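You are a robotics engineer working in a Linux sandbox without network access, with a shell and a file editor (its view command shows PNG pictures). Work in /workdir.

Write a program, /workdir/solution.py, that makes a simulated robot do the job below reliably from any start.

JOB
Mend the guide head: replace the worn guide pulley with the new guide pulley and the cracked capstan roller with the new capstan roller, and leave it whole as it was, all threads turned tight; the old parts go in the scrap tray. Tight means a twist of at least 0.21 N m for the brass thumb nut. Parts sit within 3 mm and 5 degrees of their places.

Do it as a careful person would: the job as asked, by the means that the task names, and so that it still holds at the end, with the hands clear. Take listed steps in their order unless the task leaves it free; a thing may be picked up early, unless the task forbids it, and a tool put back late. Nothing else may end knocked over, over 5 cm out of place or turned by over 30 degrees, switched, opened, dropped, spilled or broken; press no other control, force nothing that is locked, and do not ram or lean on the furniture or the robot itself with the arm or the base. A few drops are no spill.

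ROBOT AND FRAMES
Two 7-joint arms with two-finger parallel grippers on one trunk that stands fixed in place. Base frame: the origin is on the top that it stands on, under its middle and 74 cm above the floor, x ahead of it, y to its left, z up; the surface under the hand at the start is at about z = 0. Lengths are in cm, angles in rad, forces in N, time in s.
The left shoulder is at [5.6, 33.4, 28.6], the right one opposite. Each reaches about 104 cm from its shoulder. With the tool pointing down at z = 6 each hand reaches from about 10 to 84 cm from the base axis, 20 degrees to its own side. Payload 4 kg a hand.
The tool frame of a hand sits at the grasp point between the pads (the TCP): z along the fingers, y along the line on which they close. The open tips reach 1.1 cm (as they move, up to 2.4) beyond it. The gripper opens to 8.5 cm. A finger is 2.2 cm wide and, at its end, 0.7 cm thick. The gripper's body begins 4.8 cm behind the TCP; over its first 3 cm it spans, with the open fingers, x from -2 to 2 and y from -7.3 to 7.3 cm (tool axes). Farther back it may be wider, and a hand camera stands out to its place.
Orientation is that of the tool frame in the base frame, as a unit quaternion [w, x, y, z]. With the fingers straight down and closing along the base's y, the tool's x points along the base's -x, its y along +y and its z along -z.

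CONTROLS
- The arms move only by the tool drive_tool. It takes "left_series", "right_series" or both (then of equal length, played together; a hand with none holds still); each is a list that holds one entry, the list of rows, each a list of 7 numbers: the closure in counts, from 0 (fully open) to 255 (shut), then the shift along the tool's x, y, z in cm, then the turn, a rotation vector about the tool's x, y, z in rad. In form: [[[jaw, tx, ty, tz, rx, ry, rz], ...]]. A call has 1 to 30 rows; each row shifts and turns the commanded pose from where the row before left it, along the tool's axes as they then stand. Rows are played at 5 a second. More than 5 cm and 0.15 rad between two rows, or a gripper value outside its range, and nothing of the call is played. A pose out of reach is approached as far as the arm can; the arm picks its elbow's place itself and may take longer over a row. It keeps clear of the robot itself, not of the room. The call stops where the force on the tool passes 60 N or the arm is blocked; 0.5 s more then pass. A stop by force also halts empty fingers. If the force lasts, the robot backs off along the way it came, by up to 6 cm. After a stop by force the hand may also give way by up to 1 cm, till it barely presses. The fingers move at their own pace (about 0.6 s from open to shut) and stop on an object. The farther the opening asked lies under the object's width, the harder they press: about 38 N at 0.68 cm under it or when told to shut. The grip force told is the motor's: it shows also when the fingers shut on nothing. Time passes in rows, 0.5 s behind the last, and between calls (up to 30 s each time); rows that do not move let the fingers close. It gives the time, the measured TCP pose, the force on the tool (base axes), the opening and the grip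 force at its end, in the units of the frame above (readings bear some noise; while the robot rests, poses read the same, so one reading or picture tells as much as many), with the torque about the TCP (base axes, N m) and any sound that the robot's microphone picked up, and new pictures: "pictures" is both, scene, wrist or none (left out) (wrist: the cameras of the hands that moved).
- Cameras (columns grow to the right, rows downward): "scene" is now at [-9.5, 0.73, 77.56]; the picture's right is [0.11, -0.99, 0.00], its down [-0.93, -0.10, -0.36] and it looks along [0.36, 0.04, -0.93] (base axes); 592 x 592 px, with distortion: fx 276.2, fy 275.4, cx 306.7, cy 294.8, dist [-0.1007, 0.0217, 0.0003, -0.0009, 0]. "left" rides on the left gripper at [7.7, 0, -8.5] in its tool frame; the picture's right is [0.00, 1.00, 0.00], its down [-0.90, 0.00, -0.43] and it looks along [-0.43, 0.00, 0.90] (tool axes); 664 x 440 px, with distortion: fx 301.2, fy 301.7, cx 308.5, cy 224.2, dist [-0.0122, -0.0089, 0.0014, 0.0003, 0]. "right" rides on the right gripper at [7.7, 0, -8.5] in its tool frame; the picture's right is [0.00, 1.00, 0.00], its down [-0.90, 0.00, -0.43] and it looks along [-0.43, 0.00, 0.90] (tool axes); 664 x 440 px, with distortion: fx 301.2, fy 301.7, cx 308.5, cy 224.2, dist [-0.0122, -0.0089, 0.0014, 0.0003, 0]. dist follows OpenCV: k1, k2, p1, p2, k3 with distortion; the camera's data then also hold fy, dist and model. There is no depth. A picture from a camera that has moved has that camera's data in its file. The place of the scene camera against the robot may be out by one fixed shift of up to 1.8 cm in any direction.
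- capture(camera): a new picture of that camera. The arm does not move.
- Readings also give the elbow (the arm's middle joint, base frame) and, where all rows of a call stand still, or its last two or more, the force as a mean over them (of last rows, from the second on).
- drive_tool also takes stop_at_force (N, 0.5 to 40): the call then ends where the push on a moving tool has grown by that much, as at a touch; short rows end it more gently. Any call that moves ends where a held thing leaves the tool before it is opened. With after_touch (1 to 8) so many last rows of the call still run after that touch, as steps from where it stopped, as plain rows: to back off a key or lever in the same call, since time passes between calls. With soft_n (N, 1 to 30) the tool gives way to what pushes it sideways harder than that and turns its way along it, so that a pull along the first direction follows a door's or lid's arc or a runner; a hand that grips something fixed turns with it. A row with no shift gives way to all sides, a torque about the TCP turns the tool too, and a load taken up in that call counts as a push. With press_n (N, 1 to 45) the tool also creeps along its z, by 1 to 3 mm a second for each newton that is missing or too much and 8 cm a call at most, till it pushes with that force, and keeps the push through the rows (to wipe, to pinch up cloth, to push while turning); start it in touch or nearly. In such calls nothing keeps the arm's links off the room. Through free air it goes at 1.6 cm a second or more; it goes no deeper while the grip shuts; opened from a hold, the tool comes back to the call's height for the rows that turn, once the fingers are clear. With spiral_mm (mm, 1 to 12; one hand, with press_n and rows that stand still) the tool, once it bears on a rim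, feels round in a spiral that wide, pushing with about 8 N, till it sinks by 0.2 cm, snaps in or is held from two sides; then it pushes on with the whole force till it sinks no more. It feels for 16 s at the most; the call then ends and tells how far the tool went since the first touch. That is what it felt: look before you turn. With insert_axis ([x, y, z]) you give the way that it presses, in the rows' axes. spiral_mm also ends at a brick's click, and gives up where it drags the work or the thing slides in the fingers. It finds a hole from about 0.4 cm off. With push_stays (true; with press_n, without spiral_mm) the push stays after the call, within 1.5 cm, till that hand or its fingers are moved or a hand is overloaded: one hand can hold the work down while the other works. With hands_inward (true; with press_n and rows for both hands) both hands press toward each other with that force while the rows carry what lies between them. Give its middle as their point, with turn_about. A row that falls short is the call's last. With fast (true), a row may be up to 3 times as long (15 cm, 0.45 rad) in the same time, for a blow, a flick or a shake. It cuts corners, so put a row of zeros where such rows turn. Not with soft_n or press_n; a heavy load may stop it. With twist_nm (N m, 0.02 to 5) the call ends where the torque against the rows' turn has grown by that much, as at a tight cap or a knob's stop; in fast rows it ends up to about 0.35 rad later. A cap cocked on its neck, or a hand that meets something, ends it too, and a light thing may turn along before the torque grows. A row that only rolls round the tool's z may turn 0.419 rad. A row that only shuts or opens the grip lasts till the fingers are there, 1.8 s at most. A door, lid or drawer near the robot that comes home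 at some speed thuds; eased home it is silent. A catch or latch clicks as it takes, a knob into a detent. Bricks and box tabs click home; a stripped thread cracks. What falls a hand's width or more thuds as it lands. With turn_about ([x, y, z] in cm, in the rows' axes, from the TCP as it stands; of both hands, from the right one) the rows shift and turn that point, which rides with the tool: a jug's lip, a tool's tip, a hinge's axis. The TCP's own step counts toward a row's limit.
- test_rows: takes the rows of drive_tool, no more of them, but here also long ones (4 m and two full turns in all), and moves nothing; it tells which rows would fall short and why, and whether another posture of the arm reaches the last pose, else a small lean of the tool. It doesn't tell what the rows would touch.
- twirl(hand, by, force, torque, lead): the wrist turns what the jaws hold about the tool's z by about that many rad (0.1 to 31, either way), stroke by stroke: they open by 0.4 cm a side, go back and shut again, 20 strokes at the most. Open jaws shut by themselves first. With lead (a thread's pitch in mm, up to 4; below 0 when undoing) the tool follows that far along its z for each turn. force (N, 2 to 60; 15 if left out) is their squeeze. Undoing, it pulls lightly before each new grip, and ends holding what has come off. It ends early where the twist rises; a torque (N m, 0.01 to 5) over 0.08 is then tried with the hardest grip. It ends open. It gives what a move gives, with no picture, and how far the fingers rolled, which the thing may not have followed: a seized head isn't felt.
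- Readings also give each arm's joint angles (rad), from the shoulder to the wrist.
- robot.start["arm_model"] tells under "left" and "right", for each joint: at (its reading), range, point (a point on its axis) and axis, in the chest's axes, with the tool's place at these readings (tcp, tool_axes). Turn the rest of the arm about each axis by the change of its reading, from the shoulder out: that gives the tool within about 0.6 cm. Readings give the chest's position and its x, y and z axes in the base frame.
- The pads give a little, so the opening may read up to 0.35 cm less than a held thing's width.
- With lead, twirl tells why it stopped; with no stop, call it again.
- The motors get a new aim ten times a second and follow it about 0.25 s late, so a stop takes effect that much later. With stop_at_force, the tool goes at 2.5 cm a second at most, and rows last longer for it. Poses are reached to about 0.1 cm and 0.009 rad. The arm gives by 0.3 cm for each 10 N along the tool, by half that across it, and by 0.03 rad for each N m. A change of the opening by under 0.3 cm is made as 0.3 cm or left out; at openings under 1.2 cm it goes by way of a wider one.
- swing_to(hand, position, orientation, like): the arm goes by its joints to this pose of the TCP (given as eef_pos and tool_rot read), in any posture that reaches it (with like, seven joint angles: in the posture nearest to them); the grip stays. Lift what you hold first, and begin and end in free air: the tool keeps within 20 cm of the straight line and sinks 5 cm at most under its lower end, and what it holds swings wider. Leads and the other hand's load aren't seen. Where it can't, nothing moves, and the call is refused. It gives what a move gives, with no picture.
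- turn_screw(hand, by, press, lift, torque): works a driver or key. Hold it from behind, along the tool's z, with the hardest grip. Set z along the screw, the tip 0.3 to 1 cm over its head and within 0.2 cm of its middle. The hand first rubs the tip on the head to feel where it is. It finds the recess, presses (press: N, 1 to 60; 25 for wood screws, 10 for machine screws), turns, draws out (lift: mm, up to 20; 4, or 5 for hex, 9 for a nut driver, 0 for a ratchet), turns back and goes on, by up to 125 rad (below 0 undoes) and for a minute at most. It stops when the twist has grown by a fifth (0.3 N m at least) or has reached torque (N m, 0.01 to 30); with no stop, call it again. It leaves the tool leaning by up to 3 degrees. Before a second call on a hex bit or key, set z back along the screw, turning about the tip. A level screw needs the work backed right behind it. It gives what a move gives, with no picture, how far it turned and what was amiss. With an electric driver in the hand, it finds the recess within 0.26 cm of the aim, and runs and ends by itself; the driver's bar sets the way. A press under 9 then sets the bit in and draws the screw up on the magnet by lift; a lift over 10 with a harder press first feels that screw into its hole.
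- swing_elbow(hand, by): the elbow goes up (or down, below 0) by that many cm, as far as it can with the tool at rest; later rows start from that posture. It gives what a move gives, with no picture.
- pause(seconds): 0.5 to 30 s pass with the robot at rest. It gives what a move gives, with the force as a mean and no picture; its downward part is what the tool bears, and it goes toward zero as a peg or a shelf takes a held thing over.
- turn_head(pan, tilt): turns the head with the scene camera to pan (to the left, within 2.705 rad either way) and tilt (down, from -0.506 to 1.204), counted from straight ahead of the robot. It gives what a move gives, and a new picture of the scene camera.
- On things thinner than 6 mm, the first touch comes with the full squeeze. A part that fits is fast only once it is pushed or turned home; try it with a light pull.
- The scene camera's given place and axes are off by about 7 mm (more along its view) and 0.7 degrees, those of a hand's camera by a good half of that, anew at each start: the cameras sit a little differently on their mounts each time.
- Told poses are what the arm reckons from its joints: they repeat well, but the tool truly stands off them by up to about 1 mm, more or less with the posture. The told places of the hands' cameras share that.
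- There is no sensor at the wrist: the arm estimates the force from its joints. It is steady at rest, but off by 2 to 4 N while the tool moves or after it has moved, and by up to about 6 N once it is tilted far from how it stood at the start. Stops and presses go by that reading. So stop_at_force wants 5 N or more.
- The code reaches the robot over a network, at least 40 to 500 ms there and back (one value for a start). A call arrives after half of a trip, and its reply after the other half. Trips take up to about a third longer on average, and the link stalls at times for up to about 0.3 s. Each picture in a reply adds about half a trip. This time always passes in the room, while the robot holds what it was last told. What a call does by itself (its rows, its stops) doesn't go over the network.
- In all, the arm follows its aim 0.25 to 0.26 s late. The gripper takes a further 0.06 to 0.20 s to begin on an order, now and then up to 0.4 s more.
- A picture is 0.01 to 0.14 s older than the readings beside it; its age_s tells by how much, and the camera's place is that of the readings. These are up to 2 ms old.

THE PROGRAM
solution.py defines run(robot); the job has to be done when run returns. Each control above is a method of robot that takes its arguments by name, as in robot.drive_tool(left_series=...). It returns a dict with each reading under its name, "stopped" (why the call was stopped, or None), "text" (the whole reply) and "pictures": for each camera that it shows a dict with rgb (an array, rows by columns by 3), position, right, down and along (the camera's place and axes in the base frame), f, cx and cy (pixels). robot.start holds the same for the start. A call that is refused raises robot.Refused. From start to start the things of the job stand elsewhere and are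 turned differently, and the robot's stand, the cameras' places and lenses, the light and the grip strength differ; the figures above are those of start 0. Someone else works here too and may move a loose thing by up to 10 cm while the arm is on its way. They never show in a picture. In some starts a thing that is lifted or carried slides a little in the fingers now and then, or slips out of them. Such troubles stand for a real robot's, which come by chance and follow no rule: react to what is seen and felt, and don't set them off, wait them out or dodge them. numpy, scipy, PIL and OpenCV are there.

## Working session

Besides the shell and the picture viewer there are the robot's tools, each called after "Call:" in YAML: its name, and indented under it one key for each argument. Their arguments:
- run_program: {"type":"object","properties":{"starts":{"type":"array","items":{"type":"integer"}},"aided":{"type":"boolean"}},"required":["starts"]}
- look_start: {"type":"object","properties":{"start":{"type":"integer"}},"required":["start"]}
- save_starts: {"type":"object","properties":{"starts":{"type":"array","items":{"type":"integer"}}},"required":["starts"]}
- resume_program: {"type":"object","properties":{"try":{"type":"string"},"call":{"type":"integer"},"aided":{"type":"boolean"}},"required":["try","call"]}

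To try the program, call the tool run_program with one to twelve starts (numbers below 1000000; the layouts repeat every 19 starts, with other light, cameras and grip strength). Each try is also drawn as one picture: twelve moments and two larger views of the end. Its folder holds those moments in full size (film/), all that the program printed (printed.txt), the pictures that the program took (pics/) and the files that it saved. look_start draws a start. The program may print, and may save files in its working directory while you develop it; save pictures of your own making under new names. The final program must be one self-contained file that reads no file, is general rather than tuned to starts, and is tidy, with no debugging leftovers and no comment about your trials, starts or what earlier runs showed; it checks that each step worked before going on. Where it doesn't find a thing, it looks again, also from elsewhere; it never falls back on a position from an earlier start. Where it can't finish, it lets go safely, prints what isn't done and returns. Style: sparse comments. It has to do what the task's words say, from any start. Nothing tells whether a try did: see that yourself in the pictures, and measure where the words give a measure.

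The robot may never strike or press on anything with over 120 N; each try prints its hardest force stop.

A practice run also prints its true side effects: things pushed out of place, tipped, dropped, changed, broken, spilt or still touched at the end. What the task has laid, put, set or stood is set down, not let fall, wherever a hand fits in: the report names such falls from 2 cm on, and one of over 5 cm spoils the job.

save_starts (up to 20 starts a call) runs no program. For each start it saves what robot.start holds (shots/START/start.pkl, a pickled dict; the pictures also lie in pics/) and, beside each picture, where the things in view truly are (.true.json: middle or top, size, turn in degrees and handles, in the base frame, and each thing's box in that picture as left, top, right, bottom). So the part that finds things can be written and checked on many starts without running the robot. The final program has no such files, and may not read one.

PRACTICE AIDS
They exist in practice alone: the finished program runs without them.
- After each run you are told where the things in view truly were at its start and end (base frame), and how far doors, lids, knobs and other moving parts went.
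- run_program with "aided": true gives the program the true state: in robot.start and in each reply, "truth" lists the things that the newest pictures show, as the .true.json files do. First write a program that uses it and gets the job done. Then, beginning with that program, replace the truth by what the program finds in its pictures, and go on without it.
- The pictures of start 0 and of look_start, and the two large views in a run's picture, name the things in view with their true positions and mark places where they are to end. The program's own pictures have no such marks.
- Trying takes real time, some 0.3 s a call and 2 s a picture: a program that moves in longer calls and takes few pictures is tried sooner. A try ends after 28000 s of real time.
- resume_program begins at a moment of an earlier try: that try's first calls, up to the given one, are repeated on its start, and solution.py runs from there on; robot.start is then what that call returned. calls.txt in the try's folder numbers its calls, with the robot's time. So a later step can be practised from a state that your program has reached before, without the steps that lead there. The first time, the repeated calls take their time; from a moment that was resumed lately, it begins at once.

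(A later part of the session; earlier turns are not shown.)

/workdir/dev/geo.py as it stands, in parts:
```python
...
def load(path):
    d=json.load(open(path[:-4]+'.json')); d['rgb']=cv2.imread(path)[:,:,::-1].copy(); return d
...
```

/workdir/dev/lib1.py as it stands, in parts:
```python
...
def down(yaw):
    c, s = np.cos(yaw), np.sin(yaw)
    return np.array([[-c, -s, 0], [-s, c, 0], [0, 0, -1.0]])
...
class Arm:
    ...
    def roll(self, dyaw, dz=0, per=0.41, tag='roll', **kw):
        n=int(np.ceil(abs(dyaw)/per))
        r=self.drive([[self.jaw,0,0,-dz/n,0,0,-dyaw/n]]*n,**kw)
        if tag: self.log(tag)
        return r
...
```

```bash
cd /workdir; ls; ls runs; cat dev/lib1.py; echo ------; cat dev/geo.py; echo ------; cat solution.py
```

```text
dev
lay.py
pics
runs
shots
solution.py
start0
002_start0
003_start0
004_start0
005_start0
006_start0
007_start0
008_start0
009_start0
010_start0
011_start0
012_start0
013_start0
014_start20
014_start23
014_start25
014_start28
014_start33
014_start37
import numpy as np, cv2, pickle, time
from scipy.spatial.transform import Rotation as Rot
np.set_printoptions(precision=2, suppress=True, linewidth=200)
D=np.pi/180
def down(yaw):
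    c, s = np.cos(yaw), np.sin(yaw)
    return np.array([[-c, -s, 0], [-s, c, 0], [0, 0, -1.0]])
def jawfor(w): return int(np.clip(round(255*(1-w/8.5)),0,255))
class Arm:
    def __init__(self, robot, hand, jaw=0):
        self.robot, self.hand = robot, hand
        self.jaw = jaw
        self.note(robot.start); self.sync()
    def sync(self): self.cp, self.cR = self.p.copy(), self.R.copy()
    def note(self, r):
        self.r = r
        h = self.hand
        self.p = np.array(r[h + '_eef_pos'], float)
        w, x, y, z = r[h + '_tool_rot']
        self.R = Rot.from_quat([x, y, z, w]).as_matrix()
        self.width = r[h + '_width']; self.force = np.array(r[h + '_force']); self.grip = r[h+'_grip_force']; self.moment=np.array(r[h+'_moment'])
        self.q=np.array(r[h+'_joint angles'])
        return r
    @property
    def yaw(self): return np.arctan2(-self.R[1,0],-self.R[0,0])
    def rows(self, p, R, step=4.5, turn=0.14):
        d = np.array(p, float) - self.cp
        rv = Rot.from_matrix(self.cR.T @ R).as_rotvec()
        n = max(1, int(np.ceil(max(np.linalg.norm(d) / step, np.linalg.norm(rv) / turn))))
        out = []
        for i in range(n):
            Ri = self.cR @ Rot.from_rotvec(rv * i / n).as_matrix()
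            out.append([self.jaw] + list(map(float, Ri.T @ d / n)) + list(map(float, rv / n)))
        return out
    def drive(self, rows, **kw):
        for i in range(0, len(rows), 30):
            r = self.note(self.robot.drive_tool(**{self.hand + '_series': [rows[i:i + 30]]}, **kw))
            if r['stopped'] or 'press_n' in kw or 'soft_n' in kw:
                self.sync()
                if r['stopped']: print('  STOPPED', r['stopped']); break
            else:
                for row in rows[i:i+30]:
                    self.cp = self.cp + self.cR @ np.array(row[1:4]); self.cR = self.cR @ Rot.from_rotvec(row[4:]).as_matrix()
        return r
    def log(self,tag):
        extra=[l for l in self.r['text'].split('\n') if not l.startswith(('t:','left','right','chest','head','stopped'))]
        print(f"{tag:8s} t{self.r['t']:.1f} p{self.p} yaw {self.yaw/D:.1f} tilt {self.R[:2,2]/D} F{self.force} M{self.moment} w{self.width} g{self.grip} q7 {self.q[6]}",*extra)
    def go(self, p, yaw=None, step=4.5, jaw=None, tag='go', **kw):
        if jaw is not None: self.jaw = jaw
        R = self.cR if yaw is None else down(yaw)
        r = self.drive(self.rows(p, R, step), **kw)
        if tag: self.log(tag)
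        return r
    def roll(self, dyaw, dz=0, per=0.41, tag='roll', **kw):
        n=int(np.ceil(abs(dyaw)/per))
        r=self.drive([[self.jaw,0,0,-dz/n,0,0,-dyaw/n]]*n,**kw)
        if tag: self.log(tag)
        return r
    def setjaw(self, jaw, tag='jaw'):
        self.jaw = jaw
        r = self.drive([[jaw, 0, 0, 0, 0, 0, 0]])
        if tag: self.log(tag)
        return r
    def snap(self): return self.robot.capture(camera=self.hand)
def things(r, name):
    return [t for t in r['truth'] if t['name'] == name and 'centre' in t]
def tr(r,*names): print('   TRUE',[(n[:6],t['centre'],t['yaw'],t['tilt'],t['foot_top_z']) for n in names for t in things(r,n)])
def short(r):
    return ' | '.join(l for l in r['text'].split('\n') if not l.startswith(('left','chest','head','right_elbow','right_joint','right joints')))
def rollrows(jaw,dyaw,dz=0):
    n=int(np.ceil(abs(dyaw)/0.41)); return [[jaw,0,0,-dz/n,0,0,-dyaw/n]]*n
def still(jaw,n=1): return [[jaw,0,0,0,0,0,0]]*n
------
import cv2,json,numpy as np,glob
from scipy.spatial.transform import Rotation as Rot
from scipy.optimize import least_squares
np.set_printoptions(precision=3, suppress=True, linewidth=200)
def load(path):
    d=json.load(open(path[:-4]+'.json')); d['rgb']=cv2.imread(path)[:,:,::-1].copy(); return d
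class View:
    def __init__(s,pic,fix=np.zeros(6)):
        s.pic=pic; s.rgb=pic['rgb'].astype(np.float32)
        A=np.array([pic['right'],pic['down'],pic['along']],float).T
        u,_,vt=np.linalg.svd(A); s.R0=u@vt; s.C0=np.array(pic['position'],float)
        s.f=np.array([pic['f'],pic.get('fy',pic['f'])]); s.c=np.array([pic['cx'],pic['cy']]); s.k=np.array(pic['dist'],float)
        s.adjust(fix)
    def adjust(s,fix):
        s.C=s.C0+s.R0@fix[:3]; s.R=s.R0@Rot.from_rotvec(fix[3:]).as_matrix(); return s
    def project(s,P):
        q=(np.asarray(P,float)-s.C)@s.R; z=np.maximum(q[...,2],1e-3)
        x,y=q[...,0]/z,q[...,1]/z; r=x*x+y*y; k1,k2,p1,p2,k3=s.k
        g=1+r*(k1+r*(k2+r*k3))
        uv=np.stack([x*g+2*p1*x*y+p2*(r+2*x*x),y*g+p1*(r+2*y*y)+2*p2*x*y],-1)*s.f+s.c
        uv[r>3]=-1e3
        return uv
    def ortho(s,c,h,z,res):
        xs=c[0]+np.arange(-h[0],h[0]+res/2,res); ys=c[1]+np.arange(-h[1],h[1]+res/2,res)
        P=np.stack(np.broadcast_arrays(xs[:,None],ys[None,:],z),-1)
        uv=s.project(P).astype(np.float32)
        return cv2.remap(s.rgb,uv[...,0],uv[...,1],cv2.INTER_CUBIC),P
------
import sys,time; sys.path.insert(0,'/workdir/dev')
from lib1 import *
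def lean(yaw,l): return down(yaw)@Rot.from_rotvec([0,l,0]).as_matrix()
def run(robot):
    A = Arm(robot,'right'); L=Arm(robot,'left')
    def park(H,s):
        H.go([H.p[0],H.p[1],38],tag=None); H.go([28.5,60*s,38],50*D*s,tag='park')
    park(L,1); park(A,-1)
    r=robot.turn_head(pan=0.0,tilt=1.204)
    T=r['truth']; pickle.dump(T,open('truth.pkl','wb'))
    P=np.array(things(r,'guide head plate')[0]['centre'][:2])
    parts=[t['centre'] for t in T if t['name'] in('capstan roller','guide pulley') and t['centre'][2]<2]
    tray=things(r,'scrap tray')
    def test(H,p,yaw,l):
        R=lean(yaw,l); R0=H.cR
        rv=Rot.from_matrix(R0.T@R).as_rotvec()
        rows=[[0]+list(R0.T@(np.array([p[0],p[1],14])-H.cp))+list(rv),[0]+list(R.T@np.array([0,0,p[2]-14]))+[0,0,0]]
        t=robot.test_rows(**{H.hand+'_series':[[list(map(float,x)) for x in rows]]})['text']
        return '.' if 'short' not in t else ('o' if 'other arm' in t else 'b' if 'body' in t else 'J')
    for H,s in ((A,-1),(L,1)):
        H.go([30,0,38],0,tag=None); H.go([P[0],P[1],22],0,tag='over')
        views=[(0,0,22,0),(0,0,15,90*s),(2,0,24,150*s),(0,0,16,-50*s),(0,10*s*-1,11,90*s),(0,-10,11,0),(0,10,11,0),(-4,4,14,20*s)]
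        for dx,dy,z,y in views:
            y0=H.yaw/D
            if abs(y-y0)>170: H.go(H.cp,(y+y0)/2*D,tag=None)
            H.go([P[0]+dx,P[1]+dy,z],y*D,tag=None)
            if np.linalg.norm(H.p-H.cp)>0.3: print('short',H.hand,dx,dy,z,y,H.r['text'][-200:]); H.sync()
            H.snap()
        H.go([P[0],P[1],22],0,tag=None)
        for c in parts+[[t['centre'][0]+dx,t['centre'][1]+dy,0] for t in tray for dx,dy in((3,2.4),(-3,2.4))]:
            print(H.hand,c,[ ''.join(test(H,[c[0],c[1],2.6],y*D*s,l*D) for y in (-90,-45,0,45,90,135,170)) for l in (0,-25,25)])
        for c in parts:
            if 27<np.hypot(c[0]-6,c[1]-33.4*s)<68:
                H.go([c[0],c[1],16],0,tag=None); H.snap(); H.go([c[0],c[1],7],0,tag=None); 
                if np.linalg.norm(H.p-H.cp)>0.3: print('short',H.hand,c,H.r['text'][-200:]); H.sync()
                H.snap(); H.go([c[0],c[1],16],0,tag=None)
        H.go([30,0,30],0,tag=None)
        if s<0:
            rng=np.random.default_rng(0); E=[]
            for k in range(8):
                t=np.array([30,0])+rng.uniform(-3,3,2); e=[]
                H.go([t[0],t[1],30],tag=None); H.go([t[0],t[1],28],tag=None); e.append(H.p[:2]-t)
                for dz in (0.7,0.4,0.4):
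                    d=np.zeros(3); d[2]=-dz
                    if k%2: d[:2]=-e[-1]
                    H.go(H.cp+d,tag=None,step=0.3); e.append(H.p[:2]-t)
                E.append(e); H.cp[:2]+=0
                if k%2: H.go([t[0],t[1],H.cp[2]+1],tag=None)
            pickle.dump(E,open('land.pkl','wb'))
        park(H,s)
```

```bash
cd /workdir; cat lay.py; cat dev/mont.py; ls runs/014_start20 runs/014_start20/pics; cat shots/0/pics/*scene*.true.json | head -150
```

```text
import pickle,json,numpy as np
for s in range(20):
    d=pickle.load(open(f'shots/{s}/start.pkl','rb'))
    T={}
    for c in ('scene','left','right'):
        for th in json.load(open(f'shots/{s}/pics/000_{c}.true.json'))['things']:
            if 'centre' not in th: continue
            n=th['name']
            if n=='guide pulley' and th['centre'][2]>2: n='keep'
            if n=='leaflet' and th['centre'][1]>45: n='leaf2'
            T[n]=th
    f=lambda n:(T[n]['centre'][:2] if n in T else None)
    print(s,'plate',f('guide head plate'),T['guide head plate']['yaw'],'worn',f('worn guide pulley'),'tray',f('scrap tray'),'cap',f('capstan roller'),'pul',f('guide pulley'),'leaf',f('leaflet'),T['leaflet']['yaw'],'L',np.round(d['left_eef_pos']),'R',np.round(d['right_eef_pos']))
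import cv2,glob,numpy as np,sys
# usage: mont.py out cols x0 y0 x1 y1 scale files...
out,cols=sys.argv[1],int(sys.argv[2]); x0,y0,x1,y1=map(int,sys.argv[3:7]); sc=float(sys.argv[7])
ims=[]
for f in sys.argv[8:]:
    im=cv2.imread(f)[y0:y1,x0:x1]
    im=cv2.resize(im,None,fx=sc,fy=sc,interpolation=cv2.INTER_CUBIC if sc>1 else cv2.INTER_AREA)
    cv2.putText(im,f.split('/')[-1][:-4],(3,14),0,0.45,(0,0,255),1); ims.append(im)
while len(ims)%cols: ims.append(np.zeros_like(ims[0]))
cv2.imwrite(out,np.vstack([np.hstack(ims[i:i+cols]) for i in range(0,len(ims),cols)]))
runs/014_start20:
calls.txt
film
film.png
pics
printed.txt
solution.py
truth.pkl

runs/014_start20/pics:
000_left.json
000_left.png
000_right.json
000_right.png
000_scene.json
000_scene.png
006_scene.json
006_scene.png
{"time_s": 0.0, "things": [{"name": "guide pulley", "centre": [30.5, 10.8, 2.3], "size": [4.8, 4.7, 2.2], "yaw": -90.0, "tilt": 0, "foot_top_z": [1.2, 3.4], "box": [281, 248, 296, 265]}, {"name": "capstan roller", "centre": [30.3, -11.5, 1.1], "size": [5.2, 5.1, 2.2], "yaw": -94.0, "tilt": 0, "foot_top_z": [0.0, 2.2], "box": [351, 256, 369, 274]}, {"name": "guide pulley", "centre": [44.6, -7.6, 1.1], "size": [4.8, 4.7, 2.2], "yaw": 57.0, "tilt": 0, "foot_top_z": [0.0, 2.2], "box": [342, 219, 357, 235]}, {"name": "bridge bar", "centre": [30.5, 5.0, 4.1], "size": [22.8, 2.4, 1.0], "yaw": -90.0, "tilt": 0, "foot_top_z": [3.6, 4.6], "box": [269, 248, 345, 263]}, {"name": "brass thumb nut", "centre": [30.5, 15.0, 5.3], "size": [2.8, 2.8, 1.5], "yaw": -90.0, "tilt": 0, "foot_top_z": [4.6, 6.1], "box": [269, 245, 278, 254]}, {"name": "brass thumb nut", "centre": [30.5, -5.0, 5.3], "size": [2.8, 2.8, 1.5], "yaw": -90.0, "tilt": 0, "foot_top_z": [4.6, 6.1], "box": [336, 252, 345, 261]}, {"name": "worn guide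 pulley", "centre": [30.5, -0.8, 2.3], "size": [4.8, 4.7, 2.2], "yaw": -90.0, "tilt": 0, "foot_top_z": [1.2, 3.4], "box": [318, 252, 333, 268]}, {"name": "cracked capstan roller", "centre": [30.5, 5.0, 2.3], "size": [5.2, 5.1, 2.2], "yaw": -90.0, "tilt": 0, "foot_top_z": [1.2, 3.4], "box": [299, 249, 315, 267]}, {"name": "scrap tray", "top": [31.0, 29.0, 0.4], "size": [11.4, 15.4], "yaw": -90.0}, {"name": "scrap tray", "centre": [31.0, 29.0, 1.8], "size": [12.0, 16.0, 3.5], "yaw": -90.0, "tilt": 0, "foot_top_z": [0.0, 3.5], "box": [207, 225, 255, 276]}, {"name": "clamp knob", "centre": [34.0, 51.5, 1.0], "size": [3.7, 3.7, 2.0], "yaw": 0.0, "tilt": 0, "foot_top_z": [0.0, 2.0], "box": [163, 232, 175, 244]}, {"name": "unpolished connector", "centre": [24.0, 47.1, 3.6], "size": [0.9, 0.7, 5.2], "yaw": -90.0, "tilt": 0, "foot_top_z": [1.0, 6.2], "box": [165, 257, 174, 266]}, {"name": "guide head plate", "centre": [30.5, 5.0, 2.7], "size": [23.6, 9.0, 5.3], "yaw": -90.0, "tilt": 0, "foot_top_z": [0.0, 5.3], "box": [268, 245, 345, 278]}, {"name": "leaflet", "centre": [61.6, 2.1, 13.3], "size": [42.0, 19.3, 26.5], "yaw": -96.0, "tilt": 0, "foot_top_z": [0.0, 26.5], "box": [261, 99, 401, 219]}, {"name": "unpolished connector", "centre": [24.0, 56.7, 3.6], "size": [0.9, 0.7, 5.2], "yaw": -90.0, "tilt": 0, "foot_top_z": [1.0, 6.2], "box": [136, 255, 146, 264]}, {"name": "brass collar", "centre": [34.0, 60.5, 0.6], "size": [3.2, 3.0, 1.2], "yaw": 0.0, "tilt": 0, "foot_top_z": [0.0, 1.2], "box": [140, 232, 151, 241]}]}
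```

View /workdir/runs/014_start20/pics/006_scene.png

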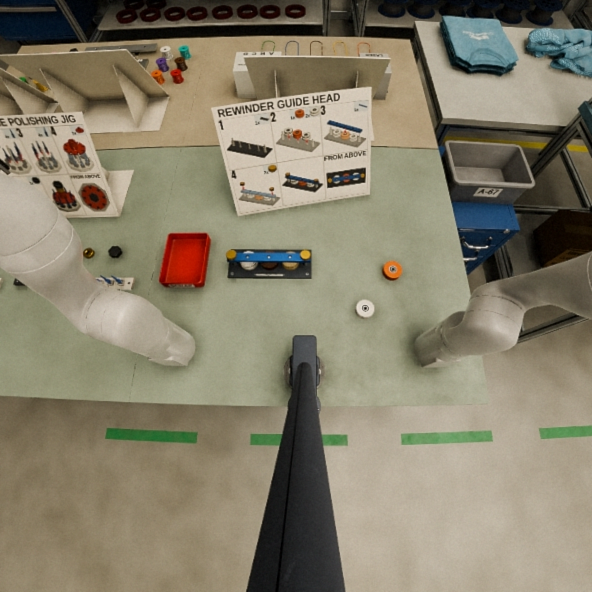

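```bash
cd /workdir; python3 lay.py; cat runs/014_start2{0,3,5,8}/printed.txt | grep park
```

```text
0 plate [30.5, 5.0] -90.0 worn [30.5, -0.8] tray [31.0, 29.0] cap [30.3, -11.5] pul [44.6, -7.6] leaf [61.6, 2.1] -96.0 L [45. 31. 26.] R [37. -8. 33.]
1 plate [30.5, 10.0] -90.0 worn [30.5, 4.2] tray None cap [28.2, -24.4] pul [16.7, -15.9] leaf [60.5, 2.3] -78.0 L [51. 53. 30.] R [38.  0. 27.]
2 plate [30.5, 10.0] -90.0 worn [30.5, 4.2] tray [31.0, 34.0] cap [29.3, -12.0] pul [40.3, -11.8] leaf [54.2, 17.0] -98.0 L [43. 33. 24.] R [38.  1. 26.]
3 plate [30.5, 15.0] -90.0 worn [30.5, 9.2] tray [31.0, 39.0] cap [18.2, -4.0] pul [18.1, -12.5] leaf [55.7, 12.3] -78.0 L [42. 51. 33.] R [37.  4. 27.]
4 plate [25.5, 15.0] -90.0 worn [25.5, 9.2] tray [26.0, 39.0] cap [27.7, -3.4] pul [13.4, 6.1] leaf [55.0, 24.3] -82.0 L [41. 47. 26.] R [37.  3. 27.]
5 plate [30.5, -5.0] -90.0 worn [30.5, -10.8] tray [31.0, 19.0] cap [41.6, -6.9] pul [25.8, -21.5] leaf [61.3, 1.0] -96.0 L [43. 15. 24.] R [ 48. -25.  32.]
6 plate [25.5, -10.0] -90.0 worn [25.5, -15.8] tray [26.0, 14.0] cap [22.6, -31.2] pul [15.2, -1.3] leaf [47.1, -21.0] -98.0 L [44. 13. 34.] R [ 47. -28.  27.]
7 plate [30.5, -5.0] -90.0 worn [30.5, -10.8] tray [31.0, 19.0] cap [23.6, -32.1] pul [30.9, -21.9] leaf [58.3, -13.0] -97.0 L [43. 15. 28.] R [ 49. -24.  29.]
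8 plate [30.5, 5.0] -90.0 worn [30.5, -0.8] tray [31.0, 29.0] cap [17.3, -5.4] pul [28.2, -21.8] leaf [56.6, -2.5] -83.0 L [46. 30. 33.] R [37. -4. 29.]
9 plate [30.5, 10.0] -90.0 worn [30.5, 4.2] tray None cap [7.8, 8.1] pul [41.9, 1.5] leaf [58.4, 10.3] -86.0 L [47. 59. 28.] R [38. -2. 29.]
10 plate [25.5, 15.0] -90.0 worn [25.5, 9.2] tray [26.0, 39.0] cap [33.6, -7.5] pul [15.6, 14.1] leaf [53.4, 14.8] -101.0 L [46. 60. 30.] R [37.  4. 26.]
11 plate [30.5, 5.0] -90.0 worn [30.5, -0.8] tray [31.0, 29.0] cap [20.6, -5.0] pul [42.5, -7.1] leaf [59.4, 4.1] -87.0 L [56. 42. 25.] R [ 45. -11.  28.]
12 plate [30.5, 15.0] -90.0 worn [30.5, 9.2] tray [31.0, 39.0] cap [41.2, 9.0] pul [18.9, -1.2] leaf [56.9, 8.7] -89.0 L [49. 57. 27.] R [38.  3. 29.]
13 plate [25.5, 0.0] -90.0 worn [25.5, -5.8] tray [26.0, 24.0] cap [26.7, -19.8] pul [16.0, -22.7] leaf [52.6, -10.8] -78.0 L [49. 24. 28.] R [ 43. -17.  34.]
14 plate [25.5, 15.0] -90.0 worn [25.5, 9.2] tray [26.0, 39.0] cap [13.2, 10.5] pul [35.0, 18.5] leaf [54.0, 10.9] -81.0 L [46. 59. 24.] R [38.  2. 25.]
15 plate [30.5, 0.0] -90.0 worn [30.5, -5.8] tray [31.0, 24.0] cap [31.8, -28.9] pul [40.1, 8.0] leaf [58.4, -8.9] -93.0 L [46. 28. 25.] R [45. -9. 24.]
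16 plate [25.5, 15.0] -90.0 worn [25.5, 9.2] tray [26.0, 39.0] cap [14.4, 11.3] pul [19.7, -4.3] leaf [48.9, 23.4] -93.0 L [35. 54. 35.] R [37.  6. 29.]
17 plate [25.5, 0.0] -90.0 worn [25.5, -5.8] tray [26.0, 24.0] cap [15.7, 0.8] pul [31.7, -20.7] leaf [52.7, -10.7] -88.0 L [41. 20. 30.] R [ 45. -11.  33.]
18 plate [20.5, 0.0] -90.0 worn [20.5, -5.8] tray [21.0, 24.0] cap [4.9, -23.4] pul [33.4, -3.0] leaf [50.6, 2.1] -94.0 L [47. 38. 27.] R [ 44. -13.  24.]
19 plate [30.5, 5.0] -90.0 worn [30.5, -0.8] tray [31.0, 29.0] cap [30.3, -11.5] pul [44.6, -7.6] leaf [61.6, 2.1] -96.0 L [43. 34. 28.] R [ 45. -10.  27.]
park     t3.0 p[28.46 60.01 38.03] yaw 50.2 tilt [ 0.2  -0.16] F[ 0.2 -0.4 -0.5] M[ 0.08 -0.1  -0.14] w8.51 g0.1 q7 -2.887
park     t8.6 p[ 28.57 -60.01  38.06] yaw -50.1 tilt [0.05 0.1 ] F[1.6 0.3 0.3] M[-0.04  0.33 -0.01] w8.51 g0.1 q7 2.902
park     t3.4 p[28.45 60.   38.02] yaw 50.2 tilt [-0.01 -0.26] F[-1.  -1.8  0.5] M[ 0.33 -0.32  0.02] w8.53 g0.0 q7 -3.028
park     t10.7 p[ 28.53 -60.07  37.99] yaw -50.0 tilt [ 0.1  -0.05] F[-0.1  1.1 -0.5] M[-0.14  0.09  0.17] w8.53 g0.1 q7 2.901
park     t5.8 p[28.39 60.06 38.  ] yaw 50.1 tilt [ 0.15 -0.31] F[ 0.2 -0.7 -0.9] M[ 0.16 -0.02  0.08] w8.51 g0.1 q7 3.049
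park     t10.0 p[ 28.6  -59.96  37.93] yaw -50.1 tilt [-0.16  0.2 ] F[-4.4  2.1  1.6] M[-0.22 -0.65 -0.2 ] w8.51 g0.0 q7 2.559
park     t4.6 p[28.6  60.04 37.97] yaw 49.9 tilt [0.01 0.26] F[ 0.9 -0.9 -0.2] M[0.15 0.1  0.2 ] w8.52 g0.0 q7 -2.831
park     t10.9 p[ 28.56 -60.03  38.03] yaw -49.7 tilt [ 0.21 -0.1 ] F[ 1.   0.4 -0.1] M[-0.22  0.24  0.04] w8.52 g0.0 q7 2.906
```

```bash
cd /workdir; python3 - <<'E'
import pickle,numpy as np
np.set_printoptions(precision=2,suppress=True,linewidth=200)
for s in range(20):
    d=pickle.load(open(f'shots/{s}/start.pkl','rb'))
    print(s,np.round(d['left_eef_pos']),np.array(d['left_joint angles']),np.array(d['left_tool_rot']),np.round(d['right_eef_pos']),np.array(d['right_joint angles']),np.array(d['right_tool_rot']))
d=pickle.load(open('shots/0/start.pkl','rb'))
print(d.keys()); print(d['arm_model'])
E
```

```text
0 [45. 31. 26.] [-0.82  0.61 -1.4   1.72  0.62  1.35  2.44] [0. 0. 1. 0.] [37. -8. 33.] [ 0.46  0.23 -0.28  1.55  0.06  1.37  2.4 ] [0. 0. 1. 0.]
1 [51. 53. 30.] [ 0.02  0.51  0.77  1.32 -0.34  1.45 -2.42] [0. 0. 1. 0.] [38.  0. 27.] [ 0.81  0.39 -0.01  1.5   0.    1.25  2.33] [ 0. -0.  1.  0.]
2 [43. 33. 24.] [-0.92  0.71 -1.54  1.8   0.73  1.38  2.36] [ 0. -0.  1.  0.] [38.  1. 26.] [ 0.82  0.42 -0.    1.49  0.    1.24  2.31] [0. 0. 1. 0.]
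3 [42. 51. 33.] [-0.04  0.23  0.56  1.56 -0.13  1.39 -2.53] [0. 0. 1. 0.] [37.  4. 27.] [ 0.87  0.45  0.01  1.39 -0.    1.3   2.28] [0. 0. 1. 0.]
4 [41. 47. 26.] [ 0.28  0.27  0.84  1.77 -0.21  1.19 -2.52] [0. 0. 1. 0.] [37.  3. 27.] [ 0.85  0.44 -0.01  1.41  0.    1.29  2.29] [0. 0. 1. 0.]
5 [43. 15. 24.] [-0.05  0.41 -0.71  1.68  0.29  1.15  2.41] [0. 0. 1. 0.] [ 48. -25.  32.] [-0.56  0.58 -1.29  1.44  0.56  1.52  2.43] [ 0.  0.  1. -0.]
6 [44. 13. 34.] [ 0.12  0.33 -0.52  1.41  0.16  1.44  2.51] [0. 0. 1. 0.] [ 47. -28.  27.] [-0.7   0.71 -1.46  1.63  0.71  1.45  2.31] [0. 0. 1. 0.]
7 [43. 15. 28.] [-0.02  0.36 -0.66  1.6   0.23  1.25  2.47] [0. 0. 1. 0.] [ 49. -24.  29.] [-0.46  0.54 -1.08  1.5   0.48  1.39  2.49] [0. 0. 1. 0.]
8 [46. 30. 33.] [-0.77  0.49 -1.32  1.51  0.47  1.5   2.58] [ 0.  0.  1. -0.] [37. -4. 29.] [ 0.64  0.3  -0.13  1.56  0.04  1.28  2.37] [0. 0. 1. 0.]
9 [47. 59. 28.] [-0.24  0.46  0.52  1.4  -0.23  1.34 -2.38] [-0.  0.  1. -0.] [38. -2. 29.] [ 0.7   0.34 -0.1   1.52  0.04  1.29  2.34] [ 0.  0.  1. -0.]
10 [46. 60. 30.] [-0.29  0.43  0.49  1.35 -0.2   1.4  -2.37] [0. 0. 1. 0.] [37.  4. 26.] [ 0.85  0.46 -0.02  1.42  0.01  1.26  2.27] [0. 0. 1. 0.]
11 [56. 42. 25.] [ 0.36  0.63  0.97  1.39 -0.52  1.39 -2.53] [0. 0. 1. 0.] [ 45. -11.  28.] [ 0.13  0.41 -0.57  1.51  0.22  1.29  2.42] [0. 0. 1. 0.]
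12 [49. 57. 27.] [-0.11  0.52  0.66  1.39 -0.32  1.34 -2.37] [0. 0. 1. 0.] [38.  3. 29.] [ 0.86  0.43  0.01  1.36 -0.    1.35  2.29] [ 0.  0.  1. -0.]
13 [49. 24. 28.] [-0.53  0.64 -1.29  1.51  0.62  1.45  2.37] [0. 0. 1. 0.] [ 43. -17.  34.] [-0.17  0.3  -0.8   1.48  0.21  1.45  2.52] [0. 0. 1. 0.]
14 [46. 59. 24.] [-0.32  0.48  0.41  1.49 -0.2   1.22 -2.39] [0. 0. 1. 0.] [38.  2. 25.] [ 0.83  0.43  0.    1.49 -0.    1.23  2.31] [0. 0. 1. 0.]
15 [46. 28. 25.] [ 2.36 -0.91  1.42  1.74  0.9   1.59  2.13] [0. 0. 1. 0.] [45. -9. 24.] [ 0.26  0.47 -0.45  1.54  0.21  1.19  2.4 ] [0. 0. 1. 0.]
16 [35. 54. 35.] [-0.26  0.11  0.41  1.62 -0.04  1.42 -2.47] [ 0. -0.  1.  0.] [37.  6. 29.] [ 0.91  0.47  0.03  1.31 -0.02  1.37  2.26] [-0.  0.  1.  0.]
17 [41. 20. 30.] [-0.23  0.24 -0.72  1.66  0.17  1.29  2.62] [0. 0. 1. 0.] [ 45. -11.  33.] [ 0.17  0.37 -0.51  1.39  0.18  1.43  2.46] [0. 0. 1. 0.]
18 [47. 38. 27.] [ 0.65  0.43  1.13  1.68 -0.41  1.29 -2.57] [0. 0. 1. 0.] [ 44. -13.  24.] [ 0.07  0.43 -0.61  1.62  0.26  1.18  2.4 ] [0. 0. 1. 0.]
19 [43. 34. 28.] [ 2.11 -0.77  1.36  1.78  0.75  1.56  2.31] [ 0.  0.  1. -0.] [ 45. -10.  27.] [ 0.18  0.43 -0.53  1.51  0.22  1.26  2.41] [ 0. -0.  1.  0.]
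dict_keys(['stopped', 'text', 't', 'left_eef_pos', 'left_tool_rot', 'left_force', 'left_moment', 'left_width', 'left_grip_force', 'left_joint angles', 'left_elbow', 'right_eef_pos', 'right_tool_rot', 'right_force', 'right_moment', 'right_width', 'right_grip_force', 'right_joint angles', 'right_elbow', 'chest position', 'chest axes', 'head pan, tilt', 'pictures', 'arm_model'])
{'left': {'at': [-0.821, 0.61366, -1.39644, 1.72177, 0.62151, 1.34582, 2.44573], 'range': [[-3.05433, 3.05433], [-2.19911, 2.19911], [-3.05433, 3.05433], [0.03491, 2.53073], [-3.05433, 3.05433], [-2.04204, 2.04204], [-3.05433, 3.05433]], 'point': [[6.0, 33.0, -12.83], [5.61, 33.37, 0.0], [13.4, 42.67, 17.2], [21.38, 51.08, 34.76], [36.73, 37.62, 30.5], [44.65, 30.99, 28.16], [44.66, 30.97, 11.41]], 'axis': [[0.0, 0.0, -1.0], [-0.7318, 0.6815, 0.0], [0.3925, 0.4214, 0.8175], [0.4218, 0.7074, -0.5672], [0.749, -0.6244, -0.2217], [0.6404, 0.768, 0.0007], [0.0015, -0.0003, -1.0]], 'slides': [False, False, False, False, False, False, False], 'tcp': [44.69, 30.97, -2.79], 'tool_axes': [[-1.0, -0.0008, -0.0015], [-0.0008, 1.0, -0.0003], [0.0015, -0.0003, -1.0]]}, 'right': {'at': [0.45745, 0.22637, -0.28239, 1.5509, 0.06353, 1.3734, 2.39616], 'range': [[-3.05433, 3.05433], [-2.19911, 2.19911], [-3.05433, 3.05433], [0.03491, 2.53073], [-3.05433, 3.05433], [-2.04204, 2.04204], [-3.05433, 3.05433]], 'point': [[6.0, -33.0, -12.83], [6.24, -33.48, 0.0], [10.75, -31.97, 20.51], [14.56, -29.41, 41.05], [29.15, -15.07, 37.0], [36.77, -8.01, 34.92], [36.76, -8.0, 18.18]], 'axis': [[0.0, 0.0, 1.0], [-0.4417, 0.8972, 0.0], [-0.2013, -0.0991, -0.9745], [-0.6678, 0.7417, 0.0625], [-0.7205, -0.6652, 0.1961], [-0.6783, 0.7348, 0.0002], [0.0001, -0.0001, 1.0]], 'slides': [False, False, False, False, False, False, False], 'tcp':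 [36.76, -8.0, 3.97], 'tool_axes': [[-1.0, -0.0001, 0.0001], [-0.0001, 1.0, 0.0001], [-0.0001, 0.0001, -1.0]]}}
```

```bash
cd /workdir; cat > dev/motion.py <<'E'
import numpy as np
from scipy.spatial.transform import Rotation as Rot
DEG = np.pi / 180
SHUT = 255

class Trouble(Exception):
    pass

def wrap(angle):
    return (angle + np.pi) % (2 * np.pi) - np.pi

def heading(vector):
    return float(np.arctan2(vector[1], vector[0]))

def unit(angle):
    return np.array([np.cos(angle), np.sin(angle)])

def turned(rotvec):
    return Rot.from_rotvec(rotvec).as_matrix()

def tool_axes(yaw, lean=0.0):
    c, s = np.cos(yaw), np.sin(yaw)
    return np.array([[-c, -s, 0], [-s, c, 0], [0, 0, -1.0]]) @ turned([0, lean, 0])

def jaw_for(width):
    return int(np.clip(round(SHUT * (1 - width / 8.5)), 0, SHUT))

class Hand:
    def __init__(self, robot, side):
        self.robot, self.side = robot, side
        model = robot.start['arm_model'][side]
        self.shoulder = np.array(model['point'][0][:2]) + robot.start['chest position'][:2]
        self.sense = -np.sign(np.dot(model['axis'][6], np.array(model['tool_axes'])[:, 2]))
        self.note(robot.start)
        self.jaw = jaw_for(self.width)
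        self.fix = np.zeros(6)
        self.resync()

    def note(self, reply):
        self.reply = reply
        self.pos = np.array(reply[self.side + '_eef_pos'], float)
        self.rot = Rot.from_quat(np.roll(reply[self.side + '_tool_rot'], -1)).as_matrix()
        self.width = reply[self.side + '_width']
        self.force = np.array(reply[self.side + '_force'])
        self.wrist = reply[self.side + '_joint angles'][6]

    def resync(self):
        self.aim, self.aim_rot = self.pos.copy(), self.rot.copy()

    def attitude(self):
        yaw = heading(self.aim_rot[:2, 1]) - np.pi / 2
        z = tool_axes(yaw).T @ self.aim_rot[:, 2]
        return yaw, float(np.arctan2(z[0], z[2]))

    def wrist_for(self, xy, yaw):
        return wrap(np.pi + self.sense * (yaw - heading(xy[:2] - self.shoulder)))

    def drive(self, rows, **options):
        for first in range(0, len(rows), 30):
            part = [[float(v) for v in row] for row in rows[first:first + 30]]
            self.note(self.robot.drive_tool(**{self.side + '_series': [part]}, **options))
            if self.reply['stopped'] or 'press_n' in options:
                self.resync()
                if self.reply['stopped']:
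                    return self.reply['stopped']
                continue
            for row in part:
                self.aim = self.aim + self.aim_rot @ row[1:4]
                self.aim_rot = self.aim_rot @ turned(row[4:])
        return None

    def rows(self, poses):
        rows, pos, rot = [], self.aim, self.aim_rot
        for next_pos, next_rot in poses:
            rows.append([self.jaw, *(rot.T @ (next_pos - pos)), *Rot.from_matrix(rot.T @ next_rot).as_rotvec()])
            pos, rot = next_pos, next_rot
        return rows

    def line(self, start, end, rot, step):
        count = max(1, int(np.ceil(np.linalg.norm(end - start) / step)))
        return [(start + (end - start) * k / count, rot) for k in range(1, count + 1)]

    def route(self, target, yaw, lean=0.0, height=None, step=4.0):
        """Up, round the shoulder at a safe height, and down."""
        target = np.array(target, float)
        height = max(self.aim[2], target[2], height or 0)
        top = np.append(self.aim[:2], height)
        poses = self.line(self.aim, top, self.aim_rot, step) if height > self.aim[2] + 0.05 else []
        yaw0, lean0 = self.attitude()
        spokes = [p[:2] - self.shoulder for p in (top, target)]
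        (r0, r1), (a0, a1) = [np.linalg.norm(s) for s in spokes], [heading(s) for s in spokes]
        rough = a1 - a0 + self.sense * (self.wrist_for(target, yaw) - self.wrist)
        swing = rough + wrap(yaw - yaw0 - rough)
        length = np.hypot(r1 - r0, (a1 - a0) * max(r0, r1))
        count = int(np.ceil(max(length / step, np.hypot(swing, lean - lean0) / 0.135, 1)))
        for k in np.arange(1, count + 1) / count:
            xy = self.shoulder + (r0 + k * (r1 - r0)) * unit(a0 + k * (a1 - a0))
            poses.append((np.append(xy, height), tool_axes(yaw0 + k * swing, lean0 + k * (lean - lean0))))
        if height > target[2] + 0.05:
            poses += self.line(poses[-1][0], target, poses[-1][1], step)
        return poses

    def follow(self, poses, **options):
        stopped = self.drive(self.rows(poses), **options)
        if stopped:
            raise Trouble(f'the {self.side} arm was stopped: {stopped}')
        miss = np.linalg.norm(self.pos - self.aim)
        twist = Rot.from_matrix(self.rot.T @ self.aim_rot).magnitude()
        if miss > 0.6 or twist > 3 * DEG:
            self.resync()
            raise Trouble(f'the {self.side} arm fell short by {miss:.1f} cm, {twist/DEG:.0f} deg')

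    def travel(self, target, yaw, lean=0.0, height=None, step=4.0):
        self.follow(self.route(target, yaw, lean, height, step))

    def shift(self, target, step=3.0):
        self.follow(self.line(self.aim, np.array(target, float), self.aim_rot, step))

    def can(self, poses):
        stride = int(np.ceil(len(poses) / 30))
        rows = self.rows(poses[::-1][::stride][::-1])
        text = self.robot.test_rows(**{self.side + '_series': [[[float(v) for v in row] for row in rows]]})['text']
        self.why = text
        return 'short' not in text

    def grip(self, jaw):
        self.jaw = jaw
        self.drive([[jaw, 0, 0, 0, 0, 0, 0]])

    def park(self):
        side = np.sign(self.shoulder[1])
        spot = self.shoulder + 36 * unit(side * 50 * DEG)
        yaw = heading(spot - self.shoulder) + self.sense * (np.sign(self.wrist) * 2.0 - np.pi)
        self.travel([*spot, 38], yaw)
E
cat > solution.py <<'E'
import sys,pickle; sys.path.insert(0,'/workdir/dev')
from motion import *
np.set_printoptions(precision=2, suppress=True, linewidth=200)
def things(r, name): return [t for t in r['truth'] if t['name'] == name and 'centre' in t]
def run(robot):
    A=Hand(robot,'right'); L=Hand(robot,'left'); LOG=[]
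    L.park(); A.park(); print('parked',L.wrist,A.wrist,L.reply['left_joint angles'],A.reply['right_joint angles'])
    r=robot.turn_head(pan=0.0,tilt=1.204)
    T=r['truth']; LOG.append(('scene',T))
    P=np.array(things(r,'bridge bar')[0]['centre'][:2])
    parts=[t for t in T if t['name'] in('capstan roller','guide pulley') and t['centre'][2]<2]
    def snap(H,tag):
        r=robot.capture(camera=H.side); LOG.append((tag,H.side,H.pos,H.rot,H.width,r.get('truth'))); pickle.dump(LOG,open('log.pkl','wb')); return r
    def code(H,c,yaw,l):
        ok=H.can(H.route([c[0],c[1],2.4],yaw,l,16)); t=H.why
        return '.' if ok else ('o' if 'other arm' in t else 'b' if 'body' in t else 'J')
    for H in (A,L):
        H.travel([28,0,38],-90*DEG*(1 if H is A else -1)); H.travel([P[0],P[1],20],-90*DEG*(1 if H is A else -1))
        if H is A:
            az=heading(P-H.shoulder)
            for dx,dy,z,y in [(0,0,20,-90),(0,0,13,0),(0,0,22,0),(0,0,16,-135),(0,0,21,180),(0,0,22,100),(0,-10,11,-90),(0,10,11,-90),(0,0,9,-90)]:
                try: H.travel([P[0]+dx,P[1]+dy,z],y*DEG); snap(H,'cal')
                except Trouble as e: print(e,dx,dy,z,y,H.wrist)
            H.travel([P[0],P[1],20],-90*DEG)
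            print('tray',[code(H,P+[0.5+dx,24+dy],-90*DEG,l*DEG) for dx,dy in((2.8,-2.4),(-2.8,2.4),(3.5,0)) for l in (0,10,20,30)])
        for t in parts:
            c=np.array(t['centre']); az=heading(c[:2]-H.shoulder); rad=np.linalg.norm(c[:2]-H.shoulder)
            if rad<26 or H is L and t.get('left'):
                t['left']=1
                print(H.side,c,'r%.0f'%rad,[''.join(code(H,c,az+y*DEG,l*DEG) for y in (-45,-90,-135,180,135,90,45)) for l in ((0,-15,-30,-45) if H is A else (0,20))])
                if H is A: continue
            elif H is L: continue
            yaw=0.0 if abs(H.wrist_for(c,0))<2.7 else az+np.pi*0.6*(1 if H is L else -1)
            if not H.can(H.route([c[0],c[1],2.4],yaw,0,16)): print('skip',c); continue
            def where(tag):
                r=snap(H,tag); q=[x for x in things(r,t['name']) if np.linalg.norm(np.array(x['centre'][:2])-H.pos[:2])<14 and abs(x['centre'][2]-2.3)>0.05]
                return min(q,key=lambda x:np.linalg.norm(np.array(x['centre'])-H.pos)) if q else None
            try:
                for z in (20,9,9):
                    H.travel([c[0],c[1],z],yaw,0,None if z<20 else 20); x=where('over')
                    if x is None: print('lost'); break
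                    if np.linalg.norm(np.array(x['centre'])-c)>0.15: print('MOVED',t['name'],c,x['centre'],'z',z,'t',H.reply['t'])
                    c=np.array(x['centre'])
                H.shift([c[0],c[1],2.4]); x=where('around')
                if np.linalg.norm(np.array(x['centre'])-c)>0.15: print('MOVED late',t['name'],c,x['centre']); H.shift([c[0],c[1],20]); continue
                H.grip(SHUT); x=where('grip'); rel0=H.rot.T@(np.array(x['centre'])-H.pos)
                for k,(dx,dy,z) in enumerate([(0,0,5),(0,0,11),(-2,5,11),(0,0,11),(0,0,6)]):
                    H.travel([c[0]+dx,c[1]+dy,z],yaw,step=2); x=where('held'); rel=H.rot.T@(np.array(x['centre'])-H.pos)
                    if np.linalg.norm(rel-rel0)>0.17 or x['tilt']>1: print('SLID',t['name'],k,'t',H.reply['t'],rel0,rel,x['tilt'],'w',H.width,H.reply['text'][-120:]); rel0=rel
                if H.width>4: H.drive(H.rows(H.line(H.aim,np.array([c[0],c[1],2.0]),H.aim_rot,0.3)),stop_at_force=6)
                H.grip(0); H.shift([c[0],c[1],20])
            except Trouble as e: print(e); return
        H.travel([28,0,38],-90*DEG*(1 if H is A else -1)); H.park()
        if not any(t.get('left') for t in parts): break
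E
```

```text
(no output)
```

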